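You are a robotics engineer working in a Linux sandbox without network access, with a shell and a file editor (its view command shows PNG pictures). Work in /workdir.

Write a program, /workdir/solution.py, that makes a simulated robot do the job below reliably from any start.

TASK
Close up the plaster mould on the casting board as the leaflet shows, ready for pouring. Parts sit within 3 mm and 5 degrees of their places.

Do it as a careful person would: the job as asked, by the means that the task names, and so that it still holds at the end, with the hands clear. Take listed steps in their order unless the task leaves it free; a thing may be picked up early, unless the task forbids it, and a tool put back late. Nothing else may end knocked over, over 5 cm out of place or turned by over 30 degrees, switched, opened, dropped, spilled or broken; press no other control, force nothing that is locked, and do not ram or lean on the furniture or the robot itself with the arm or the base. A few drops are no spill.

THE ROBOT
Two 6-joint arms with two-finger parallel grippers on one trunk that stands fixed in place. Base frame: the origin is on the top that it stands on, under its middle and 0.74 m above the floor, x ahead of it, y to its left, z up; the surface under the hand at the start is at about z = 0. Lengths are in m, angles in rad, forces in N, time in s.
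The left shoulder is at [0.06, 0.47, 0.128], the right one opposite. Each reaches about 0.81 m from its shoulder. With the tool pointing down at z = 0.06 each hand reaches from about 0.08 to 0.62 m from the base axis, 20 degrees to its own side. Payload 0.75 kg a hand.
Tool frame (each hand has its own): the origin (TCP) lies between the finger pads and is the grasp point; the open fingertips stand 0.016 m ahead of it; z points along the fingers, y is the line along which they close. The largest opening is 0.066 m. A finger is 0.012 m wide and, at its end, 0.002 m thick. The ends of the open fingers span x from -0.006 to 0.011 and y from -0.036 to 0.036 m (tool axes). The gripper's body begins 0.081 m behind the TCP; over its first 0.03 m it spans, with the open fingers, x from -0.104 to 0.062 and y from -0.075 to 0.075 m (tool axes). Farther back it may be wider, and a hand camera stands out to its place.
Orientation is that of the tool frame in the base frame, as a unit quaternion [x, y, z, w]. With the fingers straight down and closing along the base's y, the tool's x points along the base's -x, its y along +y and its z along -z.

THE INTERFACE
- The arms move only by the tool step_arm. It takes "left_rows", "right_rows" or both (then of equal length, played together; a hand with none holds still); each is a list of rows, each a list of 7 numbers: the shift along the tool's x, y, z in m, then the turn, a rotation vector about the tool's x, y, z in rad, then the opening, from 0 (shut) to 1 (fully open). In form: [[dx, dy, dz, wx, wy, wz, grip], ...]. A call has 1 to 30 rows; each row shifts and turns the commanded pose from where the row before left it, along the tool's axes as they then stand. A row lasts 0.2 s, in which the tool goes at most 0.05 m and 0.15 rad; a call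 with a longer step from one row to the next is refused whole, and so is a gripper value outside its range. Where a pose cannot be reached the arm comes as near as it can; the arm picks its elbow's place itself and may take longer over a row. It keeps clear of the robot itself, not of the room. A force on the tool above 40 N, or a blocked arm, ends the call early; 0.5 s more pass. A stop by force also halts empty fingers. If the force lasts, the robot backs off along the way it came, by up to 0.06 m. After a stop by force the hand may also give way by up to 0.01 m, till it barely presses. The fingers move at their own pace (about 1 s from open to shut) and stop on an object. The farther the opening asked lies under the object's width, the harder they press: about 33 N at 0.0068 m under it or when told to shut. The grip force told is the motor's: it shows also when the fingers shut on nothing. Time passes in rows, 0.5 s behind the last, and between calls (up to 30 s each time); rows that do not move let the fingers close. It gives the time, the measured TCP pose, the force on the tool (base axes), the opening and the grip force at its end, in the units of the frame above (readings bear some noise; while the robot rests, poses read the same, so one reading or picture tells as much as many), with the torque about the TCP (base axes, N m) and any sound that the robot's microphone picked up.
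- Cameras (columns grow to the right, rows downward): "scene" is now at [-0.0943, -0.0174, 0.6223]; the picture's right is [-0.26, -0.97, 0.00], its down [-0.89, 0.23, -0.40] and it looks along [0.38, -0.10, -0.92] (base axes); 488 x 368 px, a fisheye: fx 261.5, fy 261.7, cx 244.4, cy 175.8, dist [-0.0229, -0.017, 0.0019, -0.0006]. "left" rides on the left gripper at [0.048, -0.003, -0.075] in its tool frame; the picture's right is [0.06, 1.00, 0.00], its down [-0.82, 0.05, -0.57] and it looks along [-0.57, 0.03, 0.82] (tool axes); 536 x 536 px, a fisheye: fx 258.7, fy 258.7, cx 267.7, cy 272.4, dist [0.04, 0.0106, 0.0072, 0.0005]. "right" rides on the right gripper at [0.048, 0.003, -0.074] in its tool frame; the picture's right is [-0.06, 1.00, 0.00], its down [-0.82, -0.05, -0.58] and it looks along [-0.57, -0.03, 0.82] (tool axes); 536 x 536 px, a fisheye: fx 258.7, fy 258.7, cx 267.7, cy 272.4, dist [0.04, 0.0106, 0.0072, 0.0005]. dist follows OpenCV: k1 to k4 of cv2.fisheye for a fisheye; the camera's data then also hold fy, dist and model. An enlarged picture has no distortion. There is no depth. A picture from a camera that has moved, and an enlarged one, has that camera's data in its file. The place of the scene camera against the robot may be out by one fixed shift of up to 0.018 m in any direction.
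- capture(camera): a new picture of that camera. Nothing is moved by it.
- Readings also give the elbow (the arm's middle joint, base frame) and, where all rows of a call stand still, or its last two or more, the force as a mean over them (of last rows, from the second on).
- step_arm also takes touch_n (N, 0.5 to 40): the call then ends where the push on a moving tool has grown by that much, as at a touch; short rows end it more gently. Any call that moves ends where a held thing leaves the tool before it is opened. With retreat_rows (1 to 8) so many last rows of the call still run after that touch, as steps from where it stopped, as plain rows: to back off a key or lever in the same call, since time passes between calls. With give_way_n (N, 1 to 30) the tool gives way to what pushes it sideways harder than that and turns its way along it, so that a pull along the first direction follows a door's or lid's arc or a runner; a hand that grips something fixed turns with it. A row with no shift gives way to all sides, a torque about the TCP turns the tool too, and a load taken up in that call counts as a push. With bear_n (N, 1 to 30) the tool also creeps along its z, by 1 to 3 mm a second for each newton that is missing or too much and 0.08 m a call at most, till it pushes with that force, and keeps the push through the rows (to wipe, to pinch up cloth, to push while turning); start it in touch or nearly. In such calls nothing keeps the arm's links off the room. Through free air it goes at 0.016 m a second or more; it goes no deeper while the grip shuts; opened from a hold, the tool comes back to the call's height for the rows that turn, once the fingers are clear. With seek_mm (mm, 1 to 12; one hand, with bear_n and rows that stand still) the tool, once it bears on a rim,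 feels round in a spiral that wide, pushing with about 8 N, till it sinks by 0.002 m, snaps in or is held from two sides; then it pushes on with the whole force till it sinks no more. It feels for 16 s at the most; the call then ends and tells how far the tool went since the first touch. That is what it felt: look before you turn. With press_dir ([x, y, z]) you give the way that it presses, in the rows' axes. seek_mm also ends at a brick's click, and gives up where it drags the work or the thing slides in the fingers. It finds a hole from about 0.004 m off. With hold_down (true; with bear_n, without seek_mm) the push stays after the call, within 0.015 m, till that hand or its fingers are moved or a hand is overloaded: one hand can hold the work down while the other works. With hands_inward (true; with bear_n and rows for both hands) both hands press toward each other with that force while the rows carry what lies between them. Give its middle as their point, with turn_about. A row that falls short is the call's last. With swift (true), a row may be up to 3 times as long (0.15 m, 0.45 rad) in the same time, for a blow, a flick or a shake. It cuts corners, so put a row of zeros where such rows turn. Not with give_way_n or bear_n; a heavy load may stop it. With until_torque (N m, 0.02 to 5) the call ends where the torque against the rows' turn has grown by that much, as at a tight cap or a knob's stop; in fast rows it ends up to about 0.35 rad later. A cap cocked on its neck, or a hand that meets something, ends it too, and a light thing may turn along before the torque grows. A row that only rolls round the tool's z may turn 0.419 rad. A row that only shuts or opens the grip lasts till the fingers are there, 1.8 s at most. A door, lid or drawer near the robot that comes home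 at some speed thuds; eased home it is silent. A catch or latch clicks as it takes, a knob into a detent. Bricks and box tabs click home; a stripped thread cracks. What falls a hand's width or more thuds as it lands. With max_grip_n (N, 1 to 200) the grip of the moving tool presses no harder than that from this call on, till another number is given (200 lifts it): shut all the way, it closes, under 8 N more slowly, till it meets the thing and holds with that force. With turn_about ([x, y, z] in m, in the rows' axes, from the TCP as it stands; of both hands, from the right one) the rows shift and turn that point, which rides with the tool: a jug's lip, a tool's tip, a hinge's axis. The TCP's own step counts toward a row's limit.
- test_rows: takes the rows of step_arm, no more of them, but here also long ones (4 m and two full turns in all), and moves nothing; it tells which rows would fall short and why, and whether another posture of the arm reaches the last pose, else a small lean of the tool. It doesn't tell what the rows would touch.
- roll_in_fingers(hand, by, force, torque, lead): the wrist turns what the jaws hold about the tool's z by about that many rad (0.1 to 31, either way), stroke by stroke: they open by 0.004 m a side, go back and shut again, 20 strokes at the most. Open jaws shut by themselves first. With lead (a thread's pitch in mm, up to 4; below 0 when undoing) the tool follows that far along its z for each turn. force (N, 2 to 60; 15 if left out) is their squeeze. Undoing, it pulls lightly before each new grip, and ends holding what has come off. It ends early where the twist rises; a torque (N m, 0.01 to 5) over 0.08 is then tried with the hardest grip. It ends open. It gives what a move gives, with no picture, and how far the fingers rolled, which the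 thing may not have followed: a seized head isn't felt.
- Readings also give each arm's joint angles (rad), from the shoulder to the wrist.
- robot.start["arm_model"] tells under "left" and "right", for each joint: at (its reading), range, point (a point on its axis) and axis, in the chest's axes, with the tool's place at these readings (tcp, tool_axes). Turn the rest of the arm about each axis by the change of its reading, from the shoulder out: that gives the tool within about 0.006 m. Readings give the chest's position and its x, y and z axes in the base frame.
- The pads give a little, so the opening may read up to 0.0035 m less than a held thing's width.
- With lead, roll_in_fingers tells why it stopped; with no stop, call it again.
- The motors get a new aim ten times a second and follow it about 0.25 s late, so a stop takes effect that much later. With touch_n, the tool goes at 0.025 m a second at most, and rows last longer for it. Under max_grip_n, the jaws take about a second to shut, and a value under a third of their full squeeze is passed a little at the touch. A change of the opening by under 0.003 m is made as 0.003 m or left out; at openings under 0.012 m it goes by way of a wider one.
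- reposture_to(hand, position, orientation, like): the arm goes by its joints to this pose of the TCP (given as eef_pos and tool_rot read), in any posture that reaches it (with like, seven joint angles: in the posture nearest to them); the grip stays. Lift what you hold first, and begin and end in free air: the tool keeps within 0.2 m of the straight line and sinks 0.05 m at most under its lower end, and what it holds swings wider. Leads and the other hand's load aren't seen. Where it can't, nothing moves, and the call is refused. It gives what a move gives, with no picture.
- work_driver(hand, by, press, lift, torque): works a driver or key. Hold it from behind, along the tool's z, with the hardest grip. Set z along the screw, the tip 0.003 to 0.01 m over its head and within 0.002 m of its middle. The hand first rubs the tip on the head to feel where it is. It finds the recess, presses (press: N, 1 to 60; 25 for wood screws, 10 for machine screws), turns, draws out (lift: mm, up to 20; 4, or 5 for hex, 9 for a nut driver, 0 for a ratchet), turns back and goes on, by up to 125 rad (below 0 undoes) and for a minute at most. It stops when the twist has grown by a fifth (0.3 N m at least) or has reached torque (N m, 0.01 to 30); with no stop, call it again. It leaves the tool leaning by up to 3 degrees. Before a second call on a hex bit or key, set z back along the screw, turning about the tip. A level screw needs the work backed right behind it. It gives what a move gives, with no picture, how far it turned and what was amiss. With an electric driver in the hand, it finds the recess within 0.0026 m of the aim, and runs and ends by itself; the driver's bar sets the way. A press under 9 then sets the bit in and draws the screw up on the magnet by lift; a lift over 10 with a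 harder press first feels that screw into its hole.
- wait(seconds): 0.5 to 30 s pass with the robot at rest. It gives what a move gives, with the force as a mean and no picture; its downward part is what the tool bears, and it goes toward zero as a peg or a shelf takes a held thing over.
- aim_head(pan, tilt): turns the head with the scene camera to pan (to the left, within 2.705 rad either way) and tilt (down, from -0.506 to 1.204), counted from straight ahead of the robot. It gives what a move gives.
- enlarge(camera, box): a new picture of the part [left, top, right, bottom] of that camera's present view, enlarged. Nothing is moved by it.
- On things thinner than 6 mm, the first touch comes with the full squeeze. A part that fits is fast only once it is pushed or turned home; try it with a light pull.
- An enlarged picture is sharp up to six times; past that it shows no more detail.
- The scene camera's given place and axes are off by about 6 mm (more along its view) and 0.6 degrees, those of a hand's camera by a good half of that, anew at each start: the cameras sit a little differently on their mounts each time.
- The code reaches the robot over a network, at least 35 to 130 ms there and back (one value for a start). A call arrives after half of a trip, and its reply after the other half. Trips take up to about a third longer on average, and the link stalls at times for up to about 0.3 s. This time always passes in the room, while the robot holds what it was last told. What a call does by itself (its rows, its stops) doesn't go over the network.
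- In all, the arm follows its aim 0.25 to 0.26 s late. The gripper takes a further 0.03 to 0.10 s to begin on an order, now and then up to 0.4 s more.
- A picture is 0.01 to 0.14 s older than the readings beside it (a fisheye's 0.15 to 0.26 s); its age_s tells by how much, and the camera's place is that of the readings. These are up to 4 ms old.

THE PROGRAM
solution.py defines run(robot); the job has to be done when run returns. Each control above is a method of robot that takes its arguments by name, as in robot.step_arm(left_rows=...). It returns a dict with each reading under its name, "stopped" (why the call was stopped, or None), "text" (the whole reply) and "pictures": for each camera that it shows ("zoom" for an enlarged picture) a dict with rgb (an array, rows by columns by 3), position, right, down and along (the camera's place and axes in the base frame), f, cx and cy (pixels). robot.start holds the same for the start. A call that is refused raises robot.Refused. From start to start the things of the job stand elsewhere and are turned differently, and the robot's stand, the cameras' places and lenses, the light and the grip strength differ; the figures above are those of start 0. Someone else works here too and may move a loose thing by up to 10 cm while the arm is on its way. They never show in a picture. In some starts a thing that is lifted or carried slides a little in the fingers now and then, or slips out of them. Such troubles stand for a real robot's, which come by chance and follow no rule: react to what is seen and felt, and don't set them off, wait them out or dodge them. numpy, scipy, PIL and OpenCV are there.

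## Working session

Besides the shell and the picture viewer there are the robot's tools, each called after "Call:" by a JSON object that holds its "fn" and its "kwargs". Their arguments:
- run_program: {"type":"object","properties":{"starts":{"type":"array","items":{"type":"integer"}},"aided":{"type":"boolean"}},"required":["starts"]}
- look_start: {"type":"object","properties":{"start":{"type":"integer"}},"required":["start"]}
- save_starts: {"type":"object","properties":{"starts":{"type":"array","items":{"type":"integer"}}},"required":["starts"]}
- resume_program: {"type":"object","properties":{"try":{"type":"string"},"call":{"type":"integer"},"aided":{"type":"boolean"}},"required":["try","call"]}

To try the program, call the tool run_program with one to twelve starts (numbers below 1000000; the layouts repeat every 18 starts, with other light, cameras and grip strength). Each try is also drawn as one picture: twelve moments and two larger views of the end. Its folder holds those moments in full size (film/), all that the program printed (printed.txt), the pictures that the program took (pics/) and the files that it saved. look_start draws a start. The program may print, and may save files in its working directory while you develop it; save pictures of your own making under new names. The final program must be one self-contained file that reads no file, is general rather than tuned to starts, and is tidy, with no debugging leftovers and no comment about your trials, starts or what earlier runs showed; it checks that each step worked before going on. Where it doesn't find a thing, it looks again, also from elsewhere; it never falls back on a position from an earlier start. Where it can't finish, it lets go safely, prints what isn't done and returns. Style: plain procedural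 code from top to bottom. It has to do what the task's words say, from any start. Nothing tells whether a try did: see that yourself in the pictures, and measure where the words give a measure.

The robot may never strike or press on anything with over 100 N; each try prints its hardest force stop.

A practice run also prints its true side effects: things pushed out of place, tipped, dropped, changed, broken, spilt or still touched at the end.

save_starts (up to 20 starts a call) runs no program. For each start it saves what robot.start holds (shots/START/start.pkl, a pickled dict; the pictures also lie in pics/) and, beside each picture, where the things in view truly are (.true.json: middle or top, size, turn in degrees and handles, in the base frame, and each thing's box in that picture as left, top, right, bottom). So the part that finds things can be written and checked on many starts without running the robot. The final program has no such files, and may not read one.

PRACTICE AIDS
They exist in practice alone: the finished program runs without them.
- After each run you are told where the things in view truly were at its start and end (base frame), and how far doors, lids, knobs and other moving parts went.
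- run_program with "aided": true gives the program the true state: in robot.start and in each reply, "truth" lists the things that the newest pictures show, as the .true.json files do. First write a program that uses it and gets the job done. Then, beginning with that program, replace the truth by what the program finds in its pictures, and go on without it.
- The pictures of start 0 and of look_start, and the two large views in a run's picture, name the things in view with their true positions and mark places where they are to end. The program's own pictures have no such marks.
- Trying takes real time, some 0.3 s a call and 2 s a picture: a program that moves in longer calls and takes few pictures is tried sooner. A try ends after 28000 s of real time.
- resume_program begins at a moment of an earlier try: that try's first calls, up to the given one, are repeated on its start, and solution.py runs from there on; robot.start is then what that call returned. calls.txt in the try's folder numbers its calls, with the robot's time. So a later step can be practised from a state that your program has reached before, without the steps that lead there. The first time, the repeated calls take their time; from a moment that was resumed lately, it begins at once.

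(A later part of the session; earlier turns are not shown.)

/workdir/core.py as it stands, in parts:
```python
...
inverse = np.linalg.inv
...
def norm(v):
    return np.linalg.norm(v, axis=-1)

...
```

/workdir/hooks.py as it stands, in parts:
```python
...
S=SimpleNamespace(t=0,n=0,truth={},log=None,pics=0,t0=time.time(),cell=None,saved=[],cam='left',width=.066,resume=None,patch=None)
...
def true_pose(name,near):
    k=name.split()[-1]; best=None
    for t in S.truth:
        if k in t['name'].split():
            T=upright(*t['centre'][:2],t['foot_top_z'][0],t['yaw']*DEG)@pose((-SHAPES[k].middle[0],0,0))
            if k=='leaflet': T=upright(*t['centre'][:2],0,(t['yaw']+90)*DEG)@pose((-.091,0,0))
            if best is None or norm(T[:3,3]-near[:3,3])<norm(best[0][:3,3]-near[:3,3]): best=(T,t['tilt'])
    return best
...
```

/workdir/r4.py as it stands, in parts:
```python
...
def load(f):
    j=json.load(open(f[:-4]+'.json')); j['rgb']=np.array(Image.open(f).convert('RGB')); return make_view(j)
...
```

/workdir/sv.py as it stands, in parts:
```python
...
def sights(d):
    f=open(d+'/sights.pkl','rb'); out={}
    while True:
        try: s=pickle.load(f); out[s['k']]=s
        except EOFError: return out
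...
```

View /workdir/runs/030_start4/film.png

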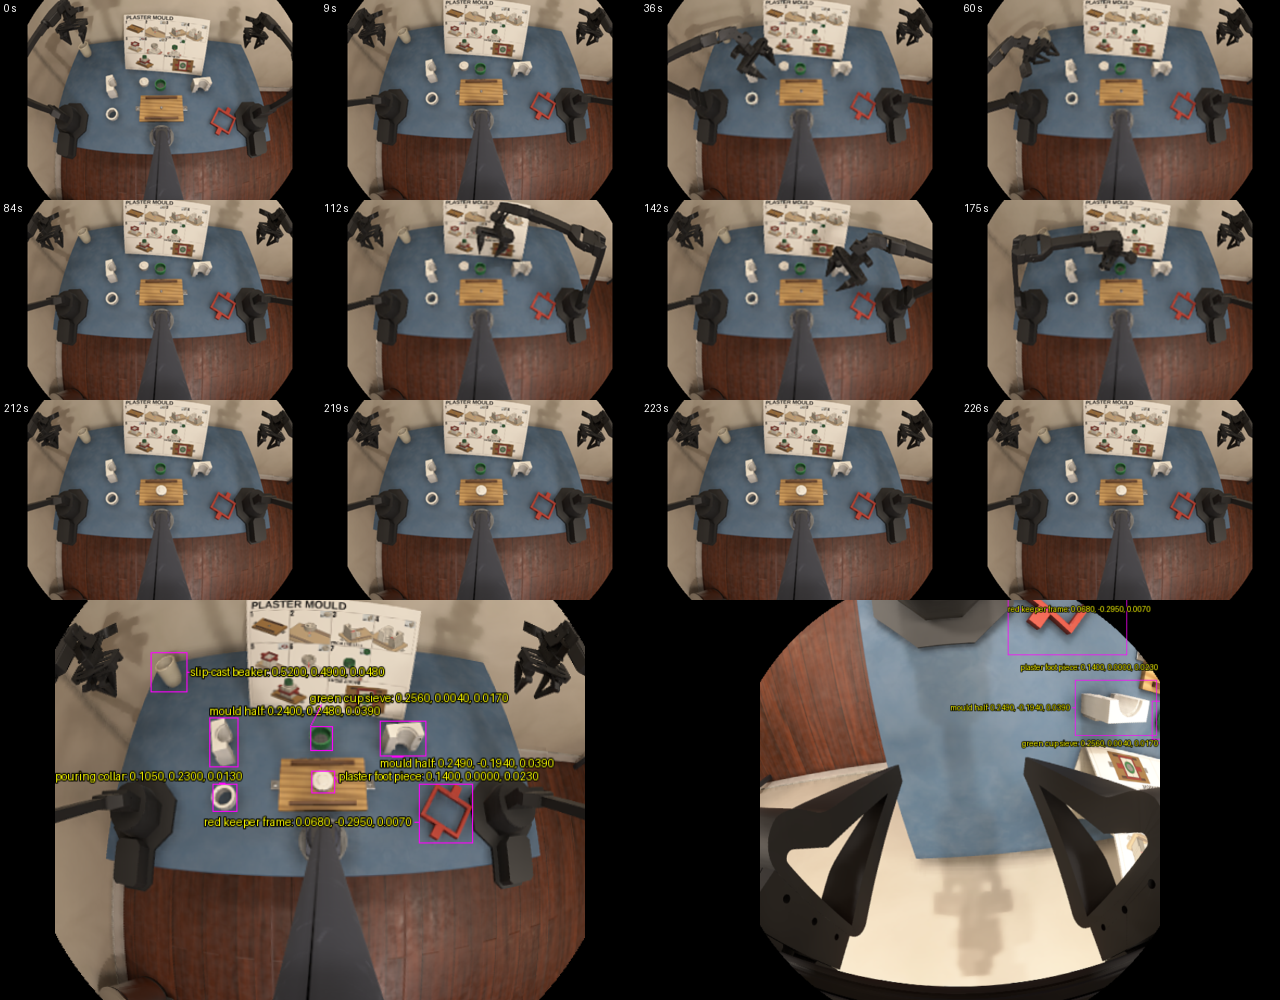

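```bash
cd /workdir; cat > q2.py <<'E'
import sys,re,glob
part=sys.argv[1]
for d in sys.argv[2:]:
    L=open(d+'/log.txt').read().split('\n'); on=False; out=[]
    for i,l in enumerate(L):
        l=re.sub(r' +',' ',l); f=lambda s: re.findall(r'\[([^\]]*)\]',s)
        if 'LINED '+part in l: on=True; out=['L '+'/'.join(f(l)[1].split()[:2])]
        if on and ' ease ' in l: out.append(('s' if l.split()[4]=='1' else '')+'/'.join(f(l)[1].split()[:2]))
        if on and 'wiggle' in l: out.append('W')
        if on and ('placed' in l or 'OFF' in l or 'BLOCKED' in l):
            on=False; print(d[5:],' '.join(out),'=>',l.split(']',1)[1])
E
python3 q2.py frame runs/029* runs/030*; python3 q2.py collar runs/029* runs/030*;  python3 q2.py sieve runs/029* runs/030*
```

```text
029_start12 L 0.5/-0.3 s0.4/-0.4 s-0.9/0.4 s0./0.2 s0.1/0.3 s0.4/1.1 W W 0./0.3 0.1/0.1 0.1/0.4 0.2/-0.1 0.2/-0.2 0.4/0.1 0.5/0.1 0.6/0.2 0.5/-0.1 0.5/0.3 0.9/0. 0.6/0.1 0.8/0.1 0.8/0.3 0.9/0.6 0.9/0.9 =>  placed frame [ 0.9 1.8 52.4 -0.1 -0.3 90.3]
029_start13 L 1.2/0.2 =>  OFF
029_start13 L 0./0.2 s0.2/0.2 s-0./0.1 s-0.3/0.2 s-0.3/0.8 s-0.1/1.1 W W -0.5/0. -0.1/-0.2 0.1/0. -0.2/-0.1 0.1/0. 0.3/-0. 0.1/0. 0.2/-0. 0.2/-0.2 0.2/-0. -0.1/-0.1 0./-0. -0.1/0.4 =>  placed frame [ 0.3 1.3 51.5 0.3 -0.7 -89.8]
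029_start14 L -0.4/0.5 s0.7/-0.7 s0.5/-0.7 s-0.5/-0.7 s-0.7/-0.2 s-0.6/-0. 0.4/-0. 0.4/-0.1 0.1/0.2 0.4/0.2 -0.1/0.1 -0.6/0.2 -0.6/-0.1 -1./-0.1 -0.5/0.3 -0.5/0.1 -0.5/-0. -0.6/-0.1 -0.4/0.4 -0.7/0.2 =>  placed frame [-0.1 -0.3 52.3 -0.3 0.2 90.4]
029_start15 L -0.3/0.4 s-0.6/-0.3 s-0.6/0.1 s-0.4/0.7 s0.2/0.7 s0.4/0.1 0.4/-0. 0.5/0.3 0.4/-0.1 0.6/-0.2 0.6/0.1 0.6/-0.1 0.8/0.1 0.6/-0. 0.7/-0.3 0.9/-0.4 0.9/-0.4 0.6/-0.5 0.8/-0.3 0.8/-0.4 1./-0.1 1./0.2 0.9/0.3 =>  placed frame [ 0.4 0.6 51.7 0.4 -0.9 -90.6]
029_start16 L -0.6/-0.4 s0.8/-0.6 s1.1/0.7 s0.2/0.2 s0.3/0.1 s0.2/-0.3 -0./-0.4 0.2/0.3 0./0.4 -0.1/0. -0.1/0. -0.5/0.3 -0.3/0.2 -0.2/0.5 -0.4/0.6 -0.2/0.7 -0.5/0.5 -0.4/0. -0.3/0.7 -0.3/0.5 -0.1/0.5 -0.2/0.7 =>  placed frame [-0.4 1.7 52.7 -0.4 -0.6 91. ]
029_start17 L -0.1/-0.4 s-0.2/-0.5 s-0.2/-0.3 s0.1/-0.1 s0./0.2 s0.2/1.5 W W W W W W W -0.6/-0.1 -0.6/-0.4 -0.6/-0.2 -0.6/-0.3 -0.5/-0.3 -0.3/-0.3 -0.4/-0. -0.4/-0.2 -0.2/-0.2 -0.5/-0.1 -0.6/-0.3 -0.6/0.2 -0.4/-0.4 -0.5/-0.4 -0.4/-0.1 =>  placed frame [ 0.9 0.2 51.5 -1.1 -0.5 89. ]
029_start2 L 0.2/0.1 s0.3/0.1 s0.4/-0.5 s0.6/0. s0.6/0.4 W W W 0.7/0.1 0.6/0. 0.7/-0.5 0.7/-0.1 0.8/-0.2 1.1/-0.5 1./-0.3 1.2/0.3 1.2/0.3 1.3/0.4 1.1/0.3 1.3/0.2 1.2/-0.3 1.1/-0.2 1.1/0.4 1.4/0.6 1.4/0.8 1.6/1.3 1.6/1.3 =>  placed frame [ 1. 1.1 51.5 0.8 -1.3 -90.6]
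029_start4 L 0.8/0.7 s-0.1/-0.7 s0.3/-0.1 s-0.7/-0.1 s-0./1.4 s-0.2/1.4 W W W 0.1/-0.5 0.8/-0.8 0.7/-0.6 0.9/-0.6 1./-0.6 1./-0.7 0.9/-0.7 1.1/-0.4 1.2/-0.9 1./-0.9 1.1/-0.4 1.4/-0.7 1.1/-0.7 =>  placed frame [-0.2 0.3 52.5 -0.4 -0.4 90.4]
030_start0 L -0.2/-0.2 s0.1/0.3 s-0.1/0.2 s-0.1/0. s-0.3/-0.1 s-0.5/0. s-0.2/0.3 -0.2/0.5 -0.4/0.6 -0.5/0.7 -0.4/0.6 -0.3/0.4 -0.6/0.3 -0.4/0. -0.3/0.2 -0.4/0.7 -0.3/1.1 -0.7/0.8 -0.4/0.9 -0.4/1.3 -0.4/1.3 -0.4/1.3 -0.4/1.6 -0.4/1.9 -0.4/2.3 -0.4/2.3 =>  placed frame [ 0.1 2.1 51.7 -1. -0.8 90.8]
030_start15 L -0.2/-0.3 s0./0.1 s0.1/0.5 s-0./-0.3 s-0./0. s0./0.3 -0.2/0.6 -0./0.1 -0./0.6 -0.5/0. -0.3/0.6 -0.2/0.7 -0.5/0.6 -0.4/0.9 -0.6/0. -0.5/0.8 -0.4/0.8 -0.6/0.6 -0.4/0.9 -0.6/0.9 =>  placed frame [ 0.1 0.9 48.8 -0.3 -1.7 -89.8]
030_start15 L -0.6/-0.4 s1./0.3 s0.2/0.4 s0.4/0.3 s0.1/0.5 s-0.5/-0.4 -0.7/-0.8 -0.5/-0.5 -1./-0.7 -1.1/-0.4 -1.2/-0.3 -1./0.1 -0.9/0.4 -0.9/0.1 -0.9/0.2 -1.2/0.2 -1.1/0.4 -1.2/-0. -1.3/0.3 -1.1/0.4 =>  placed frame [ -0.7 1.1 52.8 0.4 0.5 -89.2]
030_start2 L 0.4/0.4 s0.3/-0.1 s0.2/-0.1 s0.3/-0.1 s0.4/0.1 s0.9/0.9 W W W W W W 0.8/-0.8 0.4/-0.7 0.8/-0.5 0.5/-0.6 0.7/-0.5 0.6/-0.6 0.8/-0.6 0.7/-0.4 0.9/-0.6 0.9/-0.5 1.2/-0.7 1./-0.6 1./-0.6 1./-0.2 1./-0.1 1.1/0.1 1.3/0.3 1.5/0.8 1.5/0.8 1.5/1.1 =>  placed frame [ 0.6 2.4 52.8 0.3 -0.5 89.7]
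029_start12 L 0.2/0.3 s-0.1/0. s-0.4/-0.2 s-0.5/-0. s-0.6/0.2 s-0.5/-0.3 s-0.5/-0.4 -0.4/0.1 =>  placed collar [ 0.4 0.4 83.3 0.3 -0.4 15.1]
029_start13 L 0.2/-0.4 s-0.1/0. s-0.3/0.3 s-0.4/0.2 s-0.2/0.2 s0.1/-0.1 -0./-0.3 0.2/-0.9 =>  placed collar [-0.2 0.3 83.4 -0.1 -0. 0.2]
029_start14 L -0.4/0.6 s-0.4/0.2 s-0.2/-0.3 s-0.1/-0.9 s-0.2/-0.4 -0.4/0.1 =>  placed collar [-0.7 -0.7 83.6 -0.4 -0.3 14.7]
029_start15 L 0.4/-0.8 s-0.4/0.2 s-0.2/-0.3 s-0.2/-0.5 s-0.4/-0.3 s-0.2/-0.6 s-0.2/-0.3 =>  placed collar [-0.1 -0.4 83.5 -0.3 0.3 -1. ]
029_start16 L -0./-0.3 s-0.1/0.6 s0.1/0.5 s-0.2/0.3 s-0.2/0.1 0.2/-0.4 0.3/-0.5 =>  placed collar [-0.1 0.5 83.4 0.8 0.2 1.4]
029_start17 L -0.1/0.5 s0.1/-0.4 s0.1/-0.4 s0.1/-0.1 s0.3/-0. s0.2/0.2 0.5/-0.5 =>  placed collar [ 0.5 0.3 83.3 0. -0.2 74.1]
029_start2 L 0.1/-0.3 s-0.3/0.9 s-0.2/0.4 s-0.1/-0. s0./-0.5 s-0.4/-0. -0.1/-0.3 =>  placed collar [ 0.4 -0.6 83.3 0.1 0.3 -0.9]
029_start4 L -0.2/0.4 s-0.1/-0.4 s-0.4/0.2 s-0.6/0.6 s-0.4/0.5 s-0.4/-0.1 -0.5/-0.4 =>  placed collar [-0.2 -1. 83.2 -0.1 -0.3 -0.5]
030_start0 L -0.4/-0.9 s-0.4/-0.1 s-0.5/-0.1 s-0.4/-0.4 -0.5/-0.1 =>  placed collar [-0.4 2.1 83.4 -0.1 -0.1 0.2]
030_start15 L -0.7/0.5 s-0.4/-0.5 s-0.4/-0.8 s-0.3/-0.5 s-0.4/-0.1 s0.1/0.4 0.2/0.2 =>  placed collar [-1. 0.8 83.8 0.1 -0.1 -0.3]
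030_start2 L -0.4/0.5 s0.4/0.3 s1.1/0.6 s-0.4/0.5 s-0.6/0.4 -0.7/0.1 =>  placed collar [-0.1 1.8 83.4 0.5 0. -0.2]
029_start12 L 0.8/-0.2 s-0.7/-0.3 s0.6/0.3 s1./0.1 s-0.2/-0.5 -0.2/-0.2 =>  placed sieve [ -0.6 0.5 101.1 0.1 0.2 44.9]
029_start13 L 0.3/-0.1 s-0.1/0.3 s-0.1/0.9 s-0.2/0. s-0./-0.3 0.1/-0.9 0.1/-0.5 =>  placed sieve [ -0. -0.3 101. -0.2 0.2 0.1]
029_start14 L -0.1/0. s0./0.4 s-0.2/0.3 s-0.1/-0.3 s-0.1/-0.3 -0.3/0.1 -0.5/0.2 =>  placed sieve [ -1. -0.5 100.9 -0.1 0. 14.3]
029_start15 L 0.1/-0.8 s-0./-0.3 s-0.2/0.5 s-0.6/1.2 s0.1/-0.6 s-0.1/-0.2 -0.1/-0.7 -0.1/-0. =>  placed sieve [ -1. 0.5 101.2 0. 0.2 28.8]
029_start16 L -0.1/-0. s-0.2/0.8 s-0./0.5 s0.2/-0.6 s0.4/-0.8 0.3/-1.2 0.2/-1.3 =>  placed sieve [ -0.2 -0.2 101.3 0.3 -0.1 2. ]
029_start17 L 0.2/0.1 s0.4/-0.4 s0./-0.1 s-0.1/-0.4 s-0.4/0.4 0./0.1 -0.2/0.6 =>  placed sieve [ 0.7 -0.3 100.4 0.1 0.2 74.3]
029_start2 L -0.1/0.6 s-0.3/0. s-0.1/-0.2 s-0.3/0.8 s-0.2/0.5 s0.2/-0. s0.9/0.1 1.2/-0.4 1.1/-0.6 1./-0.3 =>  placed sieve [ 1.6 -1. 100.7 0. -0. 74.8]
029_start4 L 0.4/-1.3 =>  OFF
029_start4 L 0.5/-0.1 s0.5/-0.9 s0.5/-1. s0.1/-0.1 s-0.2/0.5 -1./0.9 -1./0.3 -1.6/0.7 =>  placed sieve [ -1.2 -0.2 100.6 -0.4 0.1 -75.7]
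030_start0 L -0.4/1. s-0.2/0.7 s-0.1/0.2 s0.1/-0.8 s-0./-0.4 -0.2/0.2 =>  placed sieve [ -0.3 2.5 100.7 -0.1 -0.1 59.9]
030_start15 L 0.1/0.4 s-0.2/0.1 s-0.3/-0.2 s-0.3/-0.4 s-0.2/-0.8 -0.1/-0. -0.3/-0.4 =>  placed sieve [ -0.4 -0.6 101.2 -0.1 0.2 29.4]
030_start2 L -0.2/-0.3 s-0.2/-0.2 s-0.2/-0.5 s-1.1/-0.1 s0.2/0.6 0.4/0.3 0.8/0.6 =>  placed sieve [ 0.1 0.8 101. 0.2 -0.2 -150. ]
```

```bash
cd /workdir; cat > q3.py <<'E'
# bias of held part vs. board in the same view, against truth
from hooks import *
import glob,sys
res={}
for d in sorted(glob.glob('runs/02[5-9]*')+glob.glob('runs/03*')):
    if not os.path.exists(d+'/sights.pkl'): continue
    R=[];f=open(d+'/sights.pkl','rb')
    while True:
        try: R.append(pickle.load(f))
        except EOFError: break
    for a,b in zip(R,R[1:]):
        if a['n']==b['n'] and len(a['names'])==1 and b['names'][0]=='board' and a['names'][0]!='board' and a['share']>.7 and a['truth']:
            nm=a['names'][0]; S.truth=a['truth']
            P=a['motion']@a['things'][nm]; B=b['motion']@b['things']['board']
            t=true_pose(nm,P)
            if t is None or norm(P[:2,3]-B[:2,3])>.05 or norm(a['tool'][:3,3]-P[:3,3])>.09: continue
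            by=-.05 if B[1,3]<-.025 else 0
            rel=(inverse(B)@P)[:3,3]; tr=t[0][:3,3]-[.14,by,0]
            if norm((rel-tr)[:2])<.004: res.setdefault((nm,a['cam']),[]).append((rel-tr)*1000)
for k,v in res.items(): v=np.array(v); print(k,len(v),v.mean(0).round(2),v.std(0).round(2))
E
python3 q3.py
```

```text
('right half', 'right') 33 [-0.06  0.33 -0.39] [0.57 0.47 0.42]
('frame', 'right') 46 [-0.11  0.37  1.12] [0.43 0.4  0.45]
('collar', 'right') 4 [-0.02  0.07  0.66] [0.21 0.23 0.32]
('sieve', 'left') 26 [-0.    0.22  0.35] [0.38 0.5  0.48]
('foot', 'left') 19 [-0.1   0.09  0.18] [0.38 0.3  0.33]
('left half', 'left') 27 [ 0.09 -0.3   0.32] [0.56 0.41 0.55]
('collar', 'left') 20 [-0.05  0.29  0.63] [0.37 0.4  0.58]
('frame', 'left') 2 [ 0.28 -0.2   0.62] [0.02 0.01 0.2 ]
('foot', 'right') 4 [-0.07  0.09  0.1 ] [0.28 0.27 0.37]
('left half', 'right') 2 [ 0.35  0.07 -0.11] [0.54 0.28 0.01]
```

```bash
cd /workdir; awk '{n=substr($1,2)+0} n>=340 && n<=390' runs/030_start0/log.txt | grep -vE "travel|chi|still|recognise" | cut -c1-150 | sed -E 's/ +/ /g'
```

```text
[340 414s 184] ease 1 1 [ 0.6 0.3 0.2 -0. -0. 0.3] 0.0 [0.1, -0.6, 2.8]
[341 415s 184] gripped right half 0.0133 [ 0.2 0.2 1.2 0.5 -0. -0.8]
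[345 418s 186] sight 48 ['right half'] 0.99 212 [-0.1 0.1 0.4 -0.2 0.3 1.7] col 0.96
[345 418s 186] truth right half [ 0.1928 -0.2948 0.021 ] 135 tilt 1 err [ 0.9 5.9 1. -0.6 0.6 -0.1]
[350 430s 191] sight 49 ['right half'] 0.98 209 [ 0.1 -0. 0.2 -0. -0. 0. ] col 0.9
[350 430s 191] truth right half [ 0.143 -0.03 0.04 ] -90 tilt 0 err [-0. 5.9 0.5 -0.5 0. 0.2]
[350 430s 191] sight 50 ['board', 'foot', 'left half'] 0.86 514 [-0.6 1. 0.8 -0.2 -0.5 0.1] col 0.35
[350 430s 191] sight 51 ['foot'] 0.5 1 [ 0.1 0. -0. -0. 0. -0. ] col 1.0
[350 430s 192] inspect foot [ 0.2 -0.7 10.9 -0.5 0.3 44.8]
[350 430s 192] sight 52 ['left half'] 0.93 201 [-0.2 0.5 -0.3 0.2 -0.1 0.1] col 0.88
[350 430s 192] inspect left half [-0.4 -0.1 11.3 0.1 0.1 90.7]
[351 432s 192] ease 1 1 [ 1.1 -0.1 4.3 -0.3 0.5 0.3] 0.0 [0.8, 0.4, 0.0]
[352 433s 192] ease 1 0 [ 0.9 0.7 0.9 -0.2 0.4 0.3] 0.0 [-0.1, 0.9, 0.8]
[353 434s 193] ease 1 0 [ 0.8 0.6 -0.1 -0.2 0.4 0.3] 0.0 [-0.1, 1.4, 0.6]
[355 435s 194] sight 53 ['right half'] 0.96 206 [ 0.1 -0. 0.2 -0. -0. 0. ] col 0.9
[355 435s 194] truth right half [ 0.1416 -0.03 0.032 ] -89 tilt 0 err [ 0.7 6.1 0.5 -0.4 -0.1 -0.5]
[355 435s 194] sight 54 ['board', 'foot', 'left half'] 0.9 517 [-0.6 0.8 0.7 -0.1 -0.4 -0. ] col 0.32
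[355 435s 194] sight 55 ['foot'] 1.0 3 [-0.2 0. 0.1 -0. -0. 0. ] col 1.0
[355 435s 194] inspect foot [ 0.2 -0.7 10.9 -0.5 0.3 44.8]
[355 435s 194] sight 56 ['left half'] 0.94 194 [-0.1 0.2 -0.1 0.1 -0. 0.1] col 0.82
[355 435s 194] inspect left half [-0.5 0.2 11.2 0.2 -0. 90.7]
[356 436s 195] ease 1 0 [ 0.8 -0.7 5.5 -0.3 0.3 0.5] 0.0 [1.2, 0.4, 0.2]
[357 437s 195] ease 1 0 [-0.5 -1.4 3.8 -0.4 0.4 0.5] 0.0 [1.8, 1.8, -1.4]
[358 438s 195] ease 1 0 [-0.1 -0.8 2.9 -0.4 0.3 0.4] 0.8 [-0.6, -0.6, -0.3]
[359 439s 196] ease 1 0 [ 0.2 0.1 1.4 -0.3 0.3 0.4] 0.4 [-0.8, 1.4, 0.5]
[360 439s 196] ease 1 0 [ 0.2 0.9 0.1 -0.2 0.3 0.4] 0.2 [-1.4, 0.2, 1.3]
[360 439s 196] LINED right half [ 0.2 0.9 3.1 -0.2 0.3 0.4]
[360 439s 196] truth right half [ 0.1406 -0.029 0.025 ] -89 tilt 0 err [ 0.2 5.7 0.1 -0.3 -0.1 -0.5]
[361 440s 196] ease 1 0 [ 0.2 0.1 4.8 -0.2 0.3 0.4] 0.0 [0.0, 1.0, -0.2]
[362 441s 196] ease 1 0 [-0.3 -0.3 3.3 -0.2 0.3 0.5] 0.0 [-0.8, 1.8, -0.1]
[363 442s 197] ease 1 0 [-0.3 -0. 2. -0.2 0.3 0.5] 0.0 [1.1, 0.2, 0.7]
[364 443s 197] ease 1 0 [-0.5 -0.3 0.8 -0.2 0.3 0.8] 0.0 [-0.1, 0.8, 0.5]
[365 444s 197] ease 1 0 [-0.5 -0.4 -1.2 -0.3 0.4 0.7] 0.0 [-0.4, -0.5, 0.1]
[367 445s 198] ease 1 0 [ 0.4 0.7 1.5 0.3 -0.1 -0.2] 1.4 [3.4, 8.3, -3.2]
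[368 446s 198] ease 1 0 [ 0.3 0.4 1.1 0.3 -0.1 -0.2] 2.5 [3.5, 7.4, -2.7]
[369 447s 198] ease 1 0 [-0.2 -0.6 -0.7 0.1 -0. -0.3] 1.2 [2.2, 7.2, -2.9]
[370 448s 199] ease 1 1 [ 0.1 -28.7 1.8 0.2 -0.2 -0.1] 0.0 [-1.4, -7.7, -2.4]
[371 448s 199] ease 1 0 [ 0.3 -25.2 1.6 0.2 -0.2 -0.1] 0.0 [-1.5, -7.6, -1.8]
[372 449s 199] ease 1 0 [ 0.1 -23.1 1.1 0.2 -0.2 -0.1] 0.0 [-2.8, -6.7, -2.5]
[373 450s 200] ease 1 0 [ 0.3 -21.9 0.8 0.2 -0.2 -0.1] 1.3 [-1.5, -6.9, -3.6]
[374 451s 200] ease 1 0 [ -0.3 -17.5 1.6 0.3 -0.3 -0.1] 0.6 [-1.3, -7.1, -3.0]
[375 452s 200] ease 1 0 [ 0. -15.6 0.7 0.2 -0.2 -0.1] 0.3 [-1.8, -7.6, -2.9]
[376 452s 201] ease 1 0 [ -0.2 -13.1 -0.1 0.2 -0.3 -0.1] 0.2 [-2.1, -7.3, -2.1]
[377 453s 201] ease 1 0 [ 0.4 -11. 0.8 0.2 -0.2 -0.1] 0.1 [-1.0, -6.2, -1.7]
[378 454s 201] ease 1 0 [ 0.4 -7.6 0.9 0.2 -0.2 -0.1] 0.0 [-3.2, -6.9, -3.0]
[379 455s 202] ease 1 0 [ 0. -5.3 0.2 0.3 -0.2 -0.3] 0.0 [-1.4, -6.3, -2.0]
[380 456s 202] ease 1 0 [ 0. -2.4 -0.3 0.2 -0.2 -0.3] 0.0 [-1.6, -7.5, -3.2]
[381 457s 202] ease 1 0 [ 0.3 -0.2 -0.1 0.2 -0.2 -0.3] 0.0 [-2.9, -8.0, -2.6]
[382 457s 203] relaxed [-0.3 0.4 0.1 -0. 0.1 -0. ]
[387 464s 205] sight 57 ['board'] 0.88 444 [-0.2 0.4 0.4 0. -0.1 -0. ] col 0.69
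[387 464s 205] sight 58 ['foot'] 0.0 0 [0. 0. 0. 0. 0. 0.] col 0.18
[387 464s 205] inspect foot [ 0.2 -0.7 10.9 -0.5 0.3 44.8]
[387 464s 205] sight 59 ['left half'] 0.97 184 [-0.3 0.4 0.1 0.1 -0.1 -0.3] col 0.73
[387 464s 205] inspect left half [-0.9 0.6 11.2 0.2 -0.2 90.4]
[387 464s 206] sight 60 ['right half'] 0.98 299 [-0.3 -2.9 -2.4 -0.2 0.5 -0.2] col 0.79
[387 464s 206] placed right half [ -0.7 -2.3 11.5 -0.1 -0.1 -90.5]
[387 464s 206] truth right half [0.139 0. 0.012] 90 tilt 0 err [ 0.9 2.9 -0.5 0.1 0.2 179.6]
[387 464s 206] sits right half 2.4 -0.5 0.5
[387 464s 206] SETBACK the right half does not sit right
[390 475s 208] sits left half 1.1 -0.8 0.5
```

```bash
cd /workdir; for d in runs/025* runs/029* runs/030*; do echo $d $(grep -m3 "recognise beaker" $d/log.txt | sed -E 's/ +/ /g' | cut -d' ' -f6- | tr '\n' '|') $(grep -c "still beaker" $d/log.txt) $(grep  "recognise leaflet" $d/log.txt | sed -E 's/ +/ /g' | cut -d' ' -f6-| tr '\n' '|'); done | cut -c1-260
```

```text
runs/025_start0 [ 0.1917 -0.3353] 0.09 0.74|[0.5222 0.4981] 0.94 0.75| 8 [0.3263 0.0948] 0.85 0.92|
runs/025_start10 [0.5238 0.508 ] 0.94 0.75| 12 [ 0.3181 -0.0265] 0.86 0.92|
runs/025_start11 [0.3136 0.2648] 0.23 0.75|[0.5335 0.485 ] 0.91 0.76| 10 [ 0.3262 -0.0776] 0.85 0.92|
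runs/025_start5 [0.2671 0.3565] 0.16 0.75|[0.5073 0.5025] 0.91 0.76| 8 [ 0.3447 -0.0199] 0.9 0.93|
runs/025_start6 [0.5168 0.5031] 0.93 0.77| 9 [ 0.3282 -0.0501] 0.84 0.92|
runs/025_start7 [0.2573 0.1326] 0.13 0.73|[0.5253 0.493 ] 0.93 0.76| 8 [ 0.3133 -0.1116] 0.88 0.94|
runs/025_start8 [0.497 0.4874] 0.96 0.76| 11 [0.2737 0.0831] 0.89 0.93|
runs/025_start9 [0.512 0.4948] 0.93 0.78| 8 [0.3169 0.0499] 0.85 0.92|
runs/029_start12 [ 0.4325 0.5795 -0.0402] [ 0. -0. 1.] 0.09 21 0.34|[ 0.1783 -0.3377 -0.0467] [ 0. -0. 1.] 0.24 56 0.68|[ 0.006 0.1237 -0.0474] [-0. 0. 1.] 0.24 55 0.55| 0 [ 0.4043 -0.1464 0.1292] [ 0.02 -0.03 1. ] 0.87 506 0.93|
runs/029_start13 [ 0.2862 0.2361 -0.045 ] [-0. -0. 1.] 0.3 70 0.69|[ 0.5943 0.5394 -0.0472] [ 0. -0. 1.] 0.35 83 0.57|[ 0.2902 -0.1833 -0.0459] [-0. -0. 1.] 0.29 68 0.76| 0 [0.4017 0.005 0.1316] [0.01 0.01 1. ] 0.92 537 0.9|
runs/029_start14 [ 0.3915 -0.6074 -0.0465] [-0. 0. 1.] 0.06 14 0.4|[ 0.2479 -0.2607 -0.0472] [-0. 0. 1.] 0.25 59 0.7|[ 0.2449 0.2065 -0.0466] [-0. -0. 1.] 0.23 53 0.81| 0 [0.4326 0.0974 0.1278] [0.03 0.03 1. ] 0.92 540 0.92|
runs/029_start15 [ 0.5825 0.5466 -0.0481] [-0. 0. 1.] 0.3 71 0.59|[ 0.2425 0.1701 -0.048 ] [-0. 0. 1.] 0.32 75 0.6|[ 0.2414 -0.2139 -0.0472] [-0. -0. 1.] 0.26 62 0.71| 0 [ 0.4128 -0.0506 0.1322] [ 0.01 -0.01 1. ] 0.93 542 0.92|
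runs/029_start16 [ 0.5718 0.537 -0.0492] [0. 0. 1.] 0.2 46 0.58|[ 0.1599 0.2884 -0.0468] [-0. 0. 1.] 0.26 60 0.71|[ 0.1682 -0.2973 -0.0499] [-0. -0. 1.] 0.41 95 0.54| 0 [0.4158 0.0183 0.1279] [0.01 0.03 1. ] 0.88 515 0.91|
runs/029_start17 [ 0.5737 0.5032 -0.0475] [-0. 0. 1.] 0.34 80 0.49|[ 0.3003 -0.3219 -0.0439] [-0. 0. 1.] 0.29 69 0.69|[ 0.1887 0.1876 -0.0474] [ 0. -0. 1.] 0.24 56 0.7| 0 [0.4063 0.0441 0.1291] [0.06 0.01 1. ] 0.78 454 0.93|
runs/029_start2 [ 0.3104 -0.3181 -0.0461] [-0. 0. 1.] 0.26 61 0.66|[ 0.2813 0.064 -0.0487] [0. 0. 1.] 0.21 50 0.74|[ 0.5819 0.5479 -0.0476] [-0. -0. 1.] 0.34 80 0.57| 0 [0.4133 0.121 0.1267] [0.01 0.03 1. ] 0.82 476 0.92|
runs/029_start4 [ 0.306 -0.2179 -0.0475] [0. 0. 1.] 0.23 54 0.72|[ 0.2908 0.2648 -0.0478] [-0. -0. 1.] 0.29 67 0.73|[ 0.593 0.5296 -0.0448] [-0. -0. 1.] 0.24 56 0.57| 0 [ 0.459 -0.0247 0.14 ] [0.01 0. 1. ] 0.95 407 0.92|
runs/030_start0 [ 0.1984 -0.3768 -0.0478] [ 0. -0. 1.] 0.21 48 0.73|[ 0.5819 0.5482 -0.0475] [ 0. -0. 1.] 0.25 59 0.58|[ 0.1553 0.2857 -0.0478] [0. 0. 1.] 0.2 47 0.79| 0 [0.4175 0.101 0.1294] [0.01 0.03 1. ] 0.86 502 0.92|
runs/030_start15 [ 0.5822 0.5465 -0.0477] [-0. 0. 1.] 0.33 77 0.59|[ 0.2425 0.17 -0.048 ] [-0. -0. 1.] 0.32 74 0.6|[ 0.2414 -0.2142 -0.0474] [-0. -0. 1.] 0.26 61 0.7| 0 [ 0.4129 -0.0506 0.1322] [ 0. -0.01 1. ] 0.93 545 0.92|
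runs/030_start2 [ 0.3105 -0.3181 -0.046 ] [-0. 0. 1.] 0.26 62 0.66|[ 0.2817 0.064 -0.0483] [0. 0. 1.] 0.22 52 0.74|[ 0.5806 0.5462 -0.0494] [0. 0. 1.] 0.33 77 0.56| 0 [0.4133 0.121 0.1268] [0.01 0.03 1. ] 0.81 475 0.92|
runs/030_start4 [ 0.306 -0.2177 -0.0478] [0. 0. 1.] 0.24 56 0.71|[ 0.2925 0.2685 -0.046 ] [-0. -0. 1.] 0.29 69 0.76|[ 0.5945 0.533 -0.0475] [ 0. -0. 1.] 0.26 62 0.56| 0 [ 0.4589 -0.0248 0.1404] [0.01 0. 1. ] 0.95 407 0.92|
```

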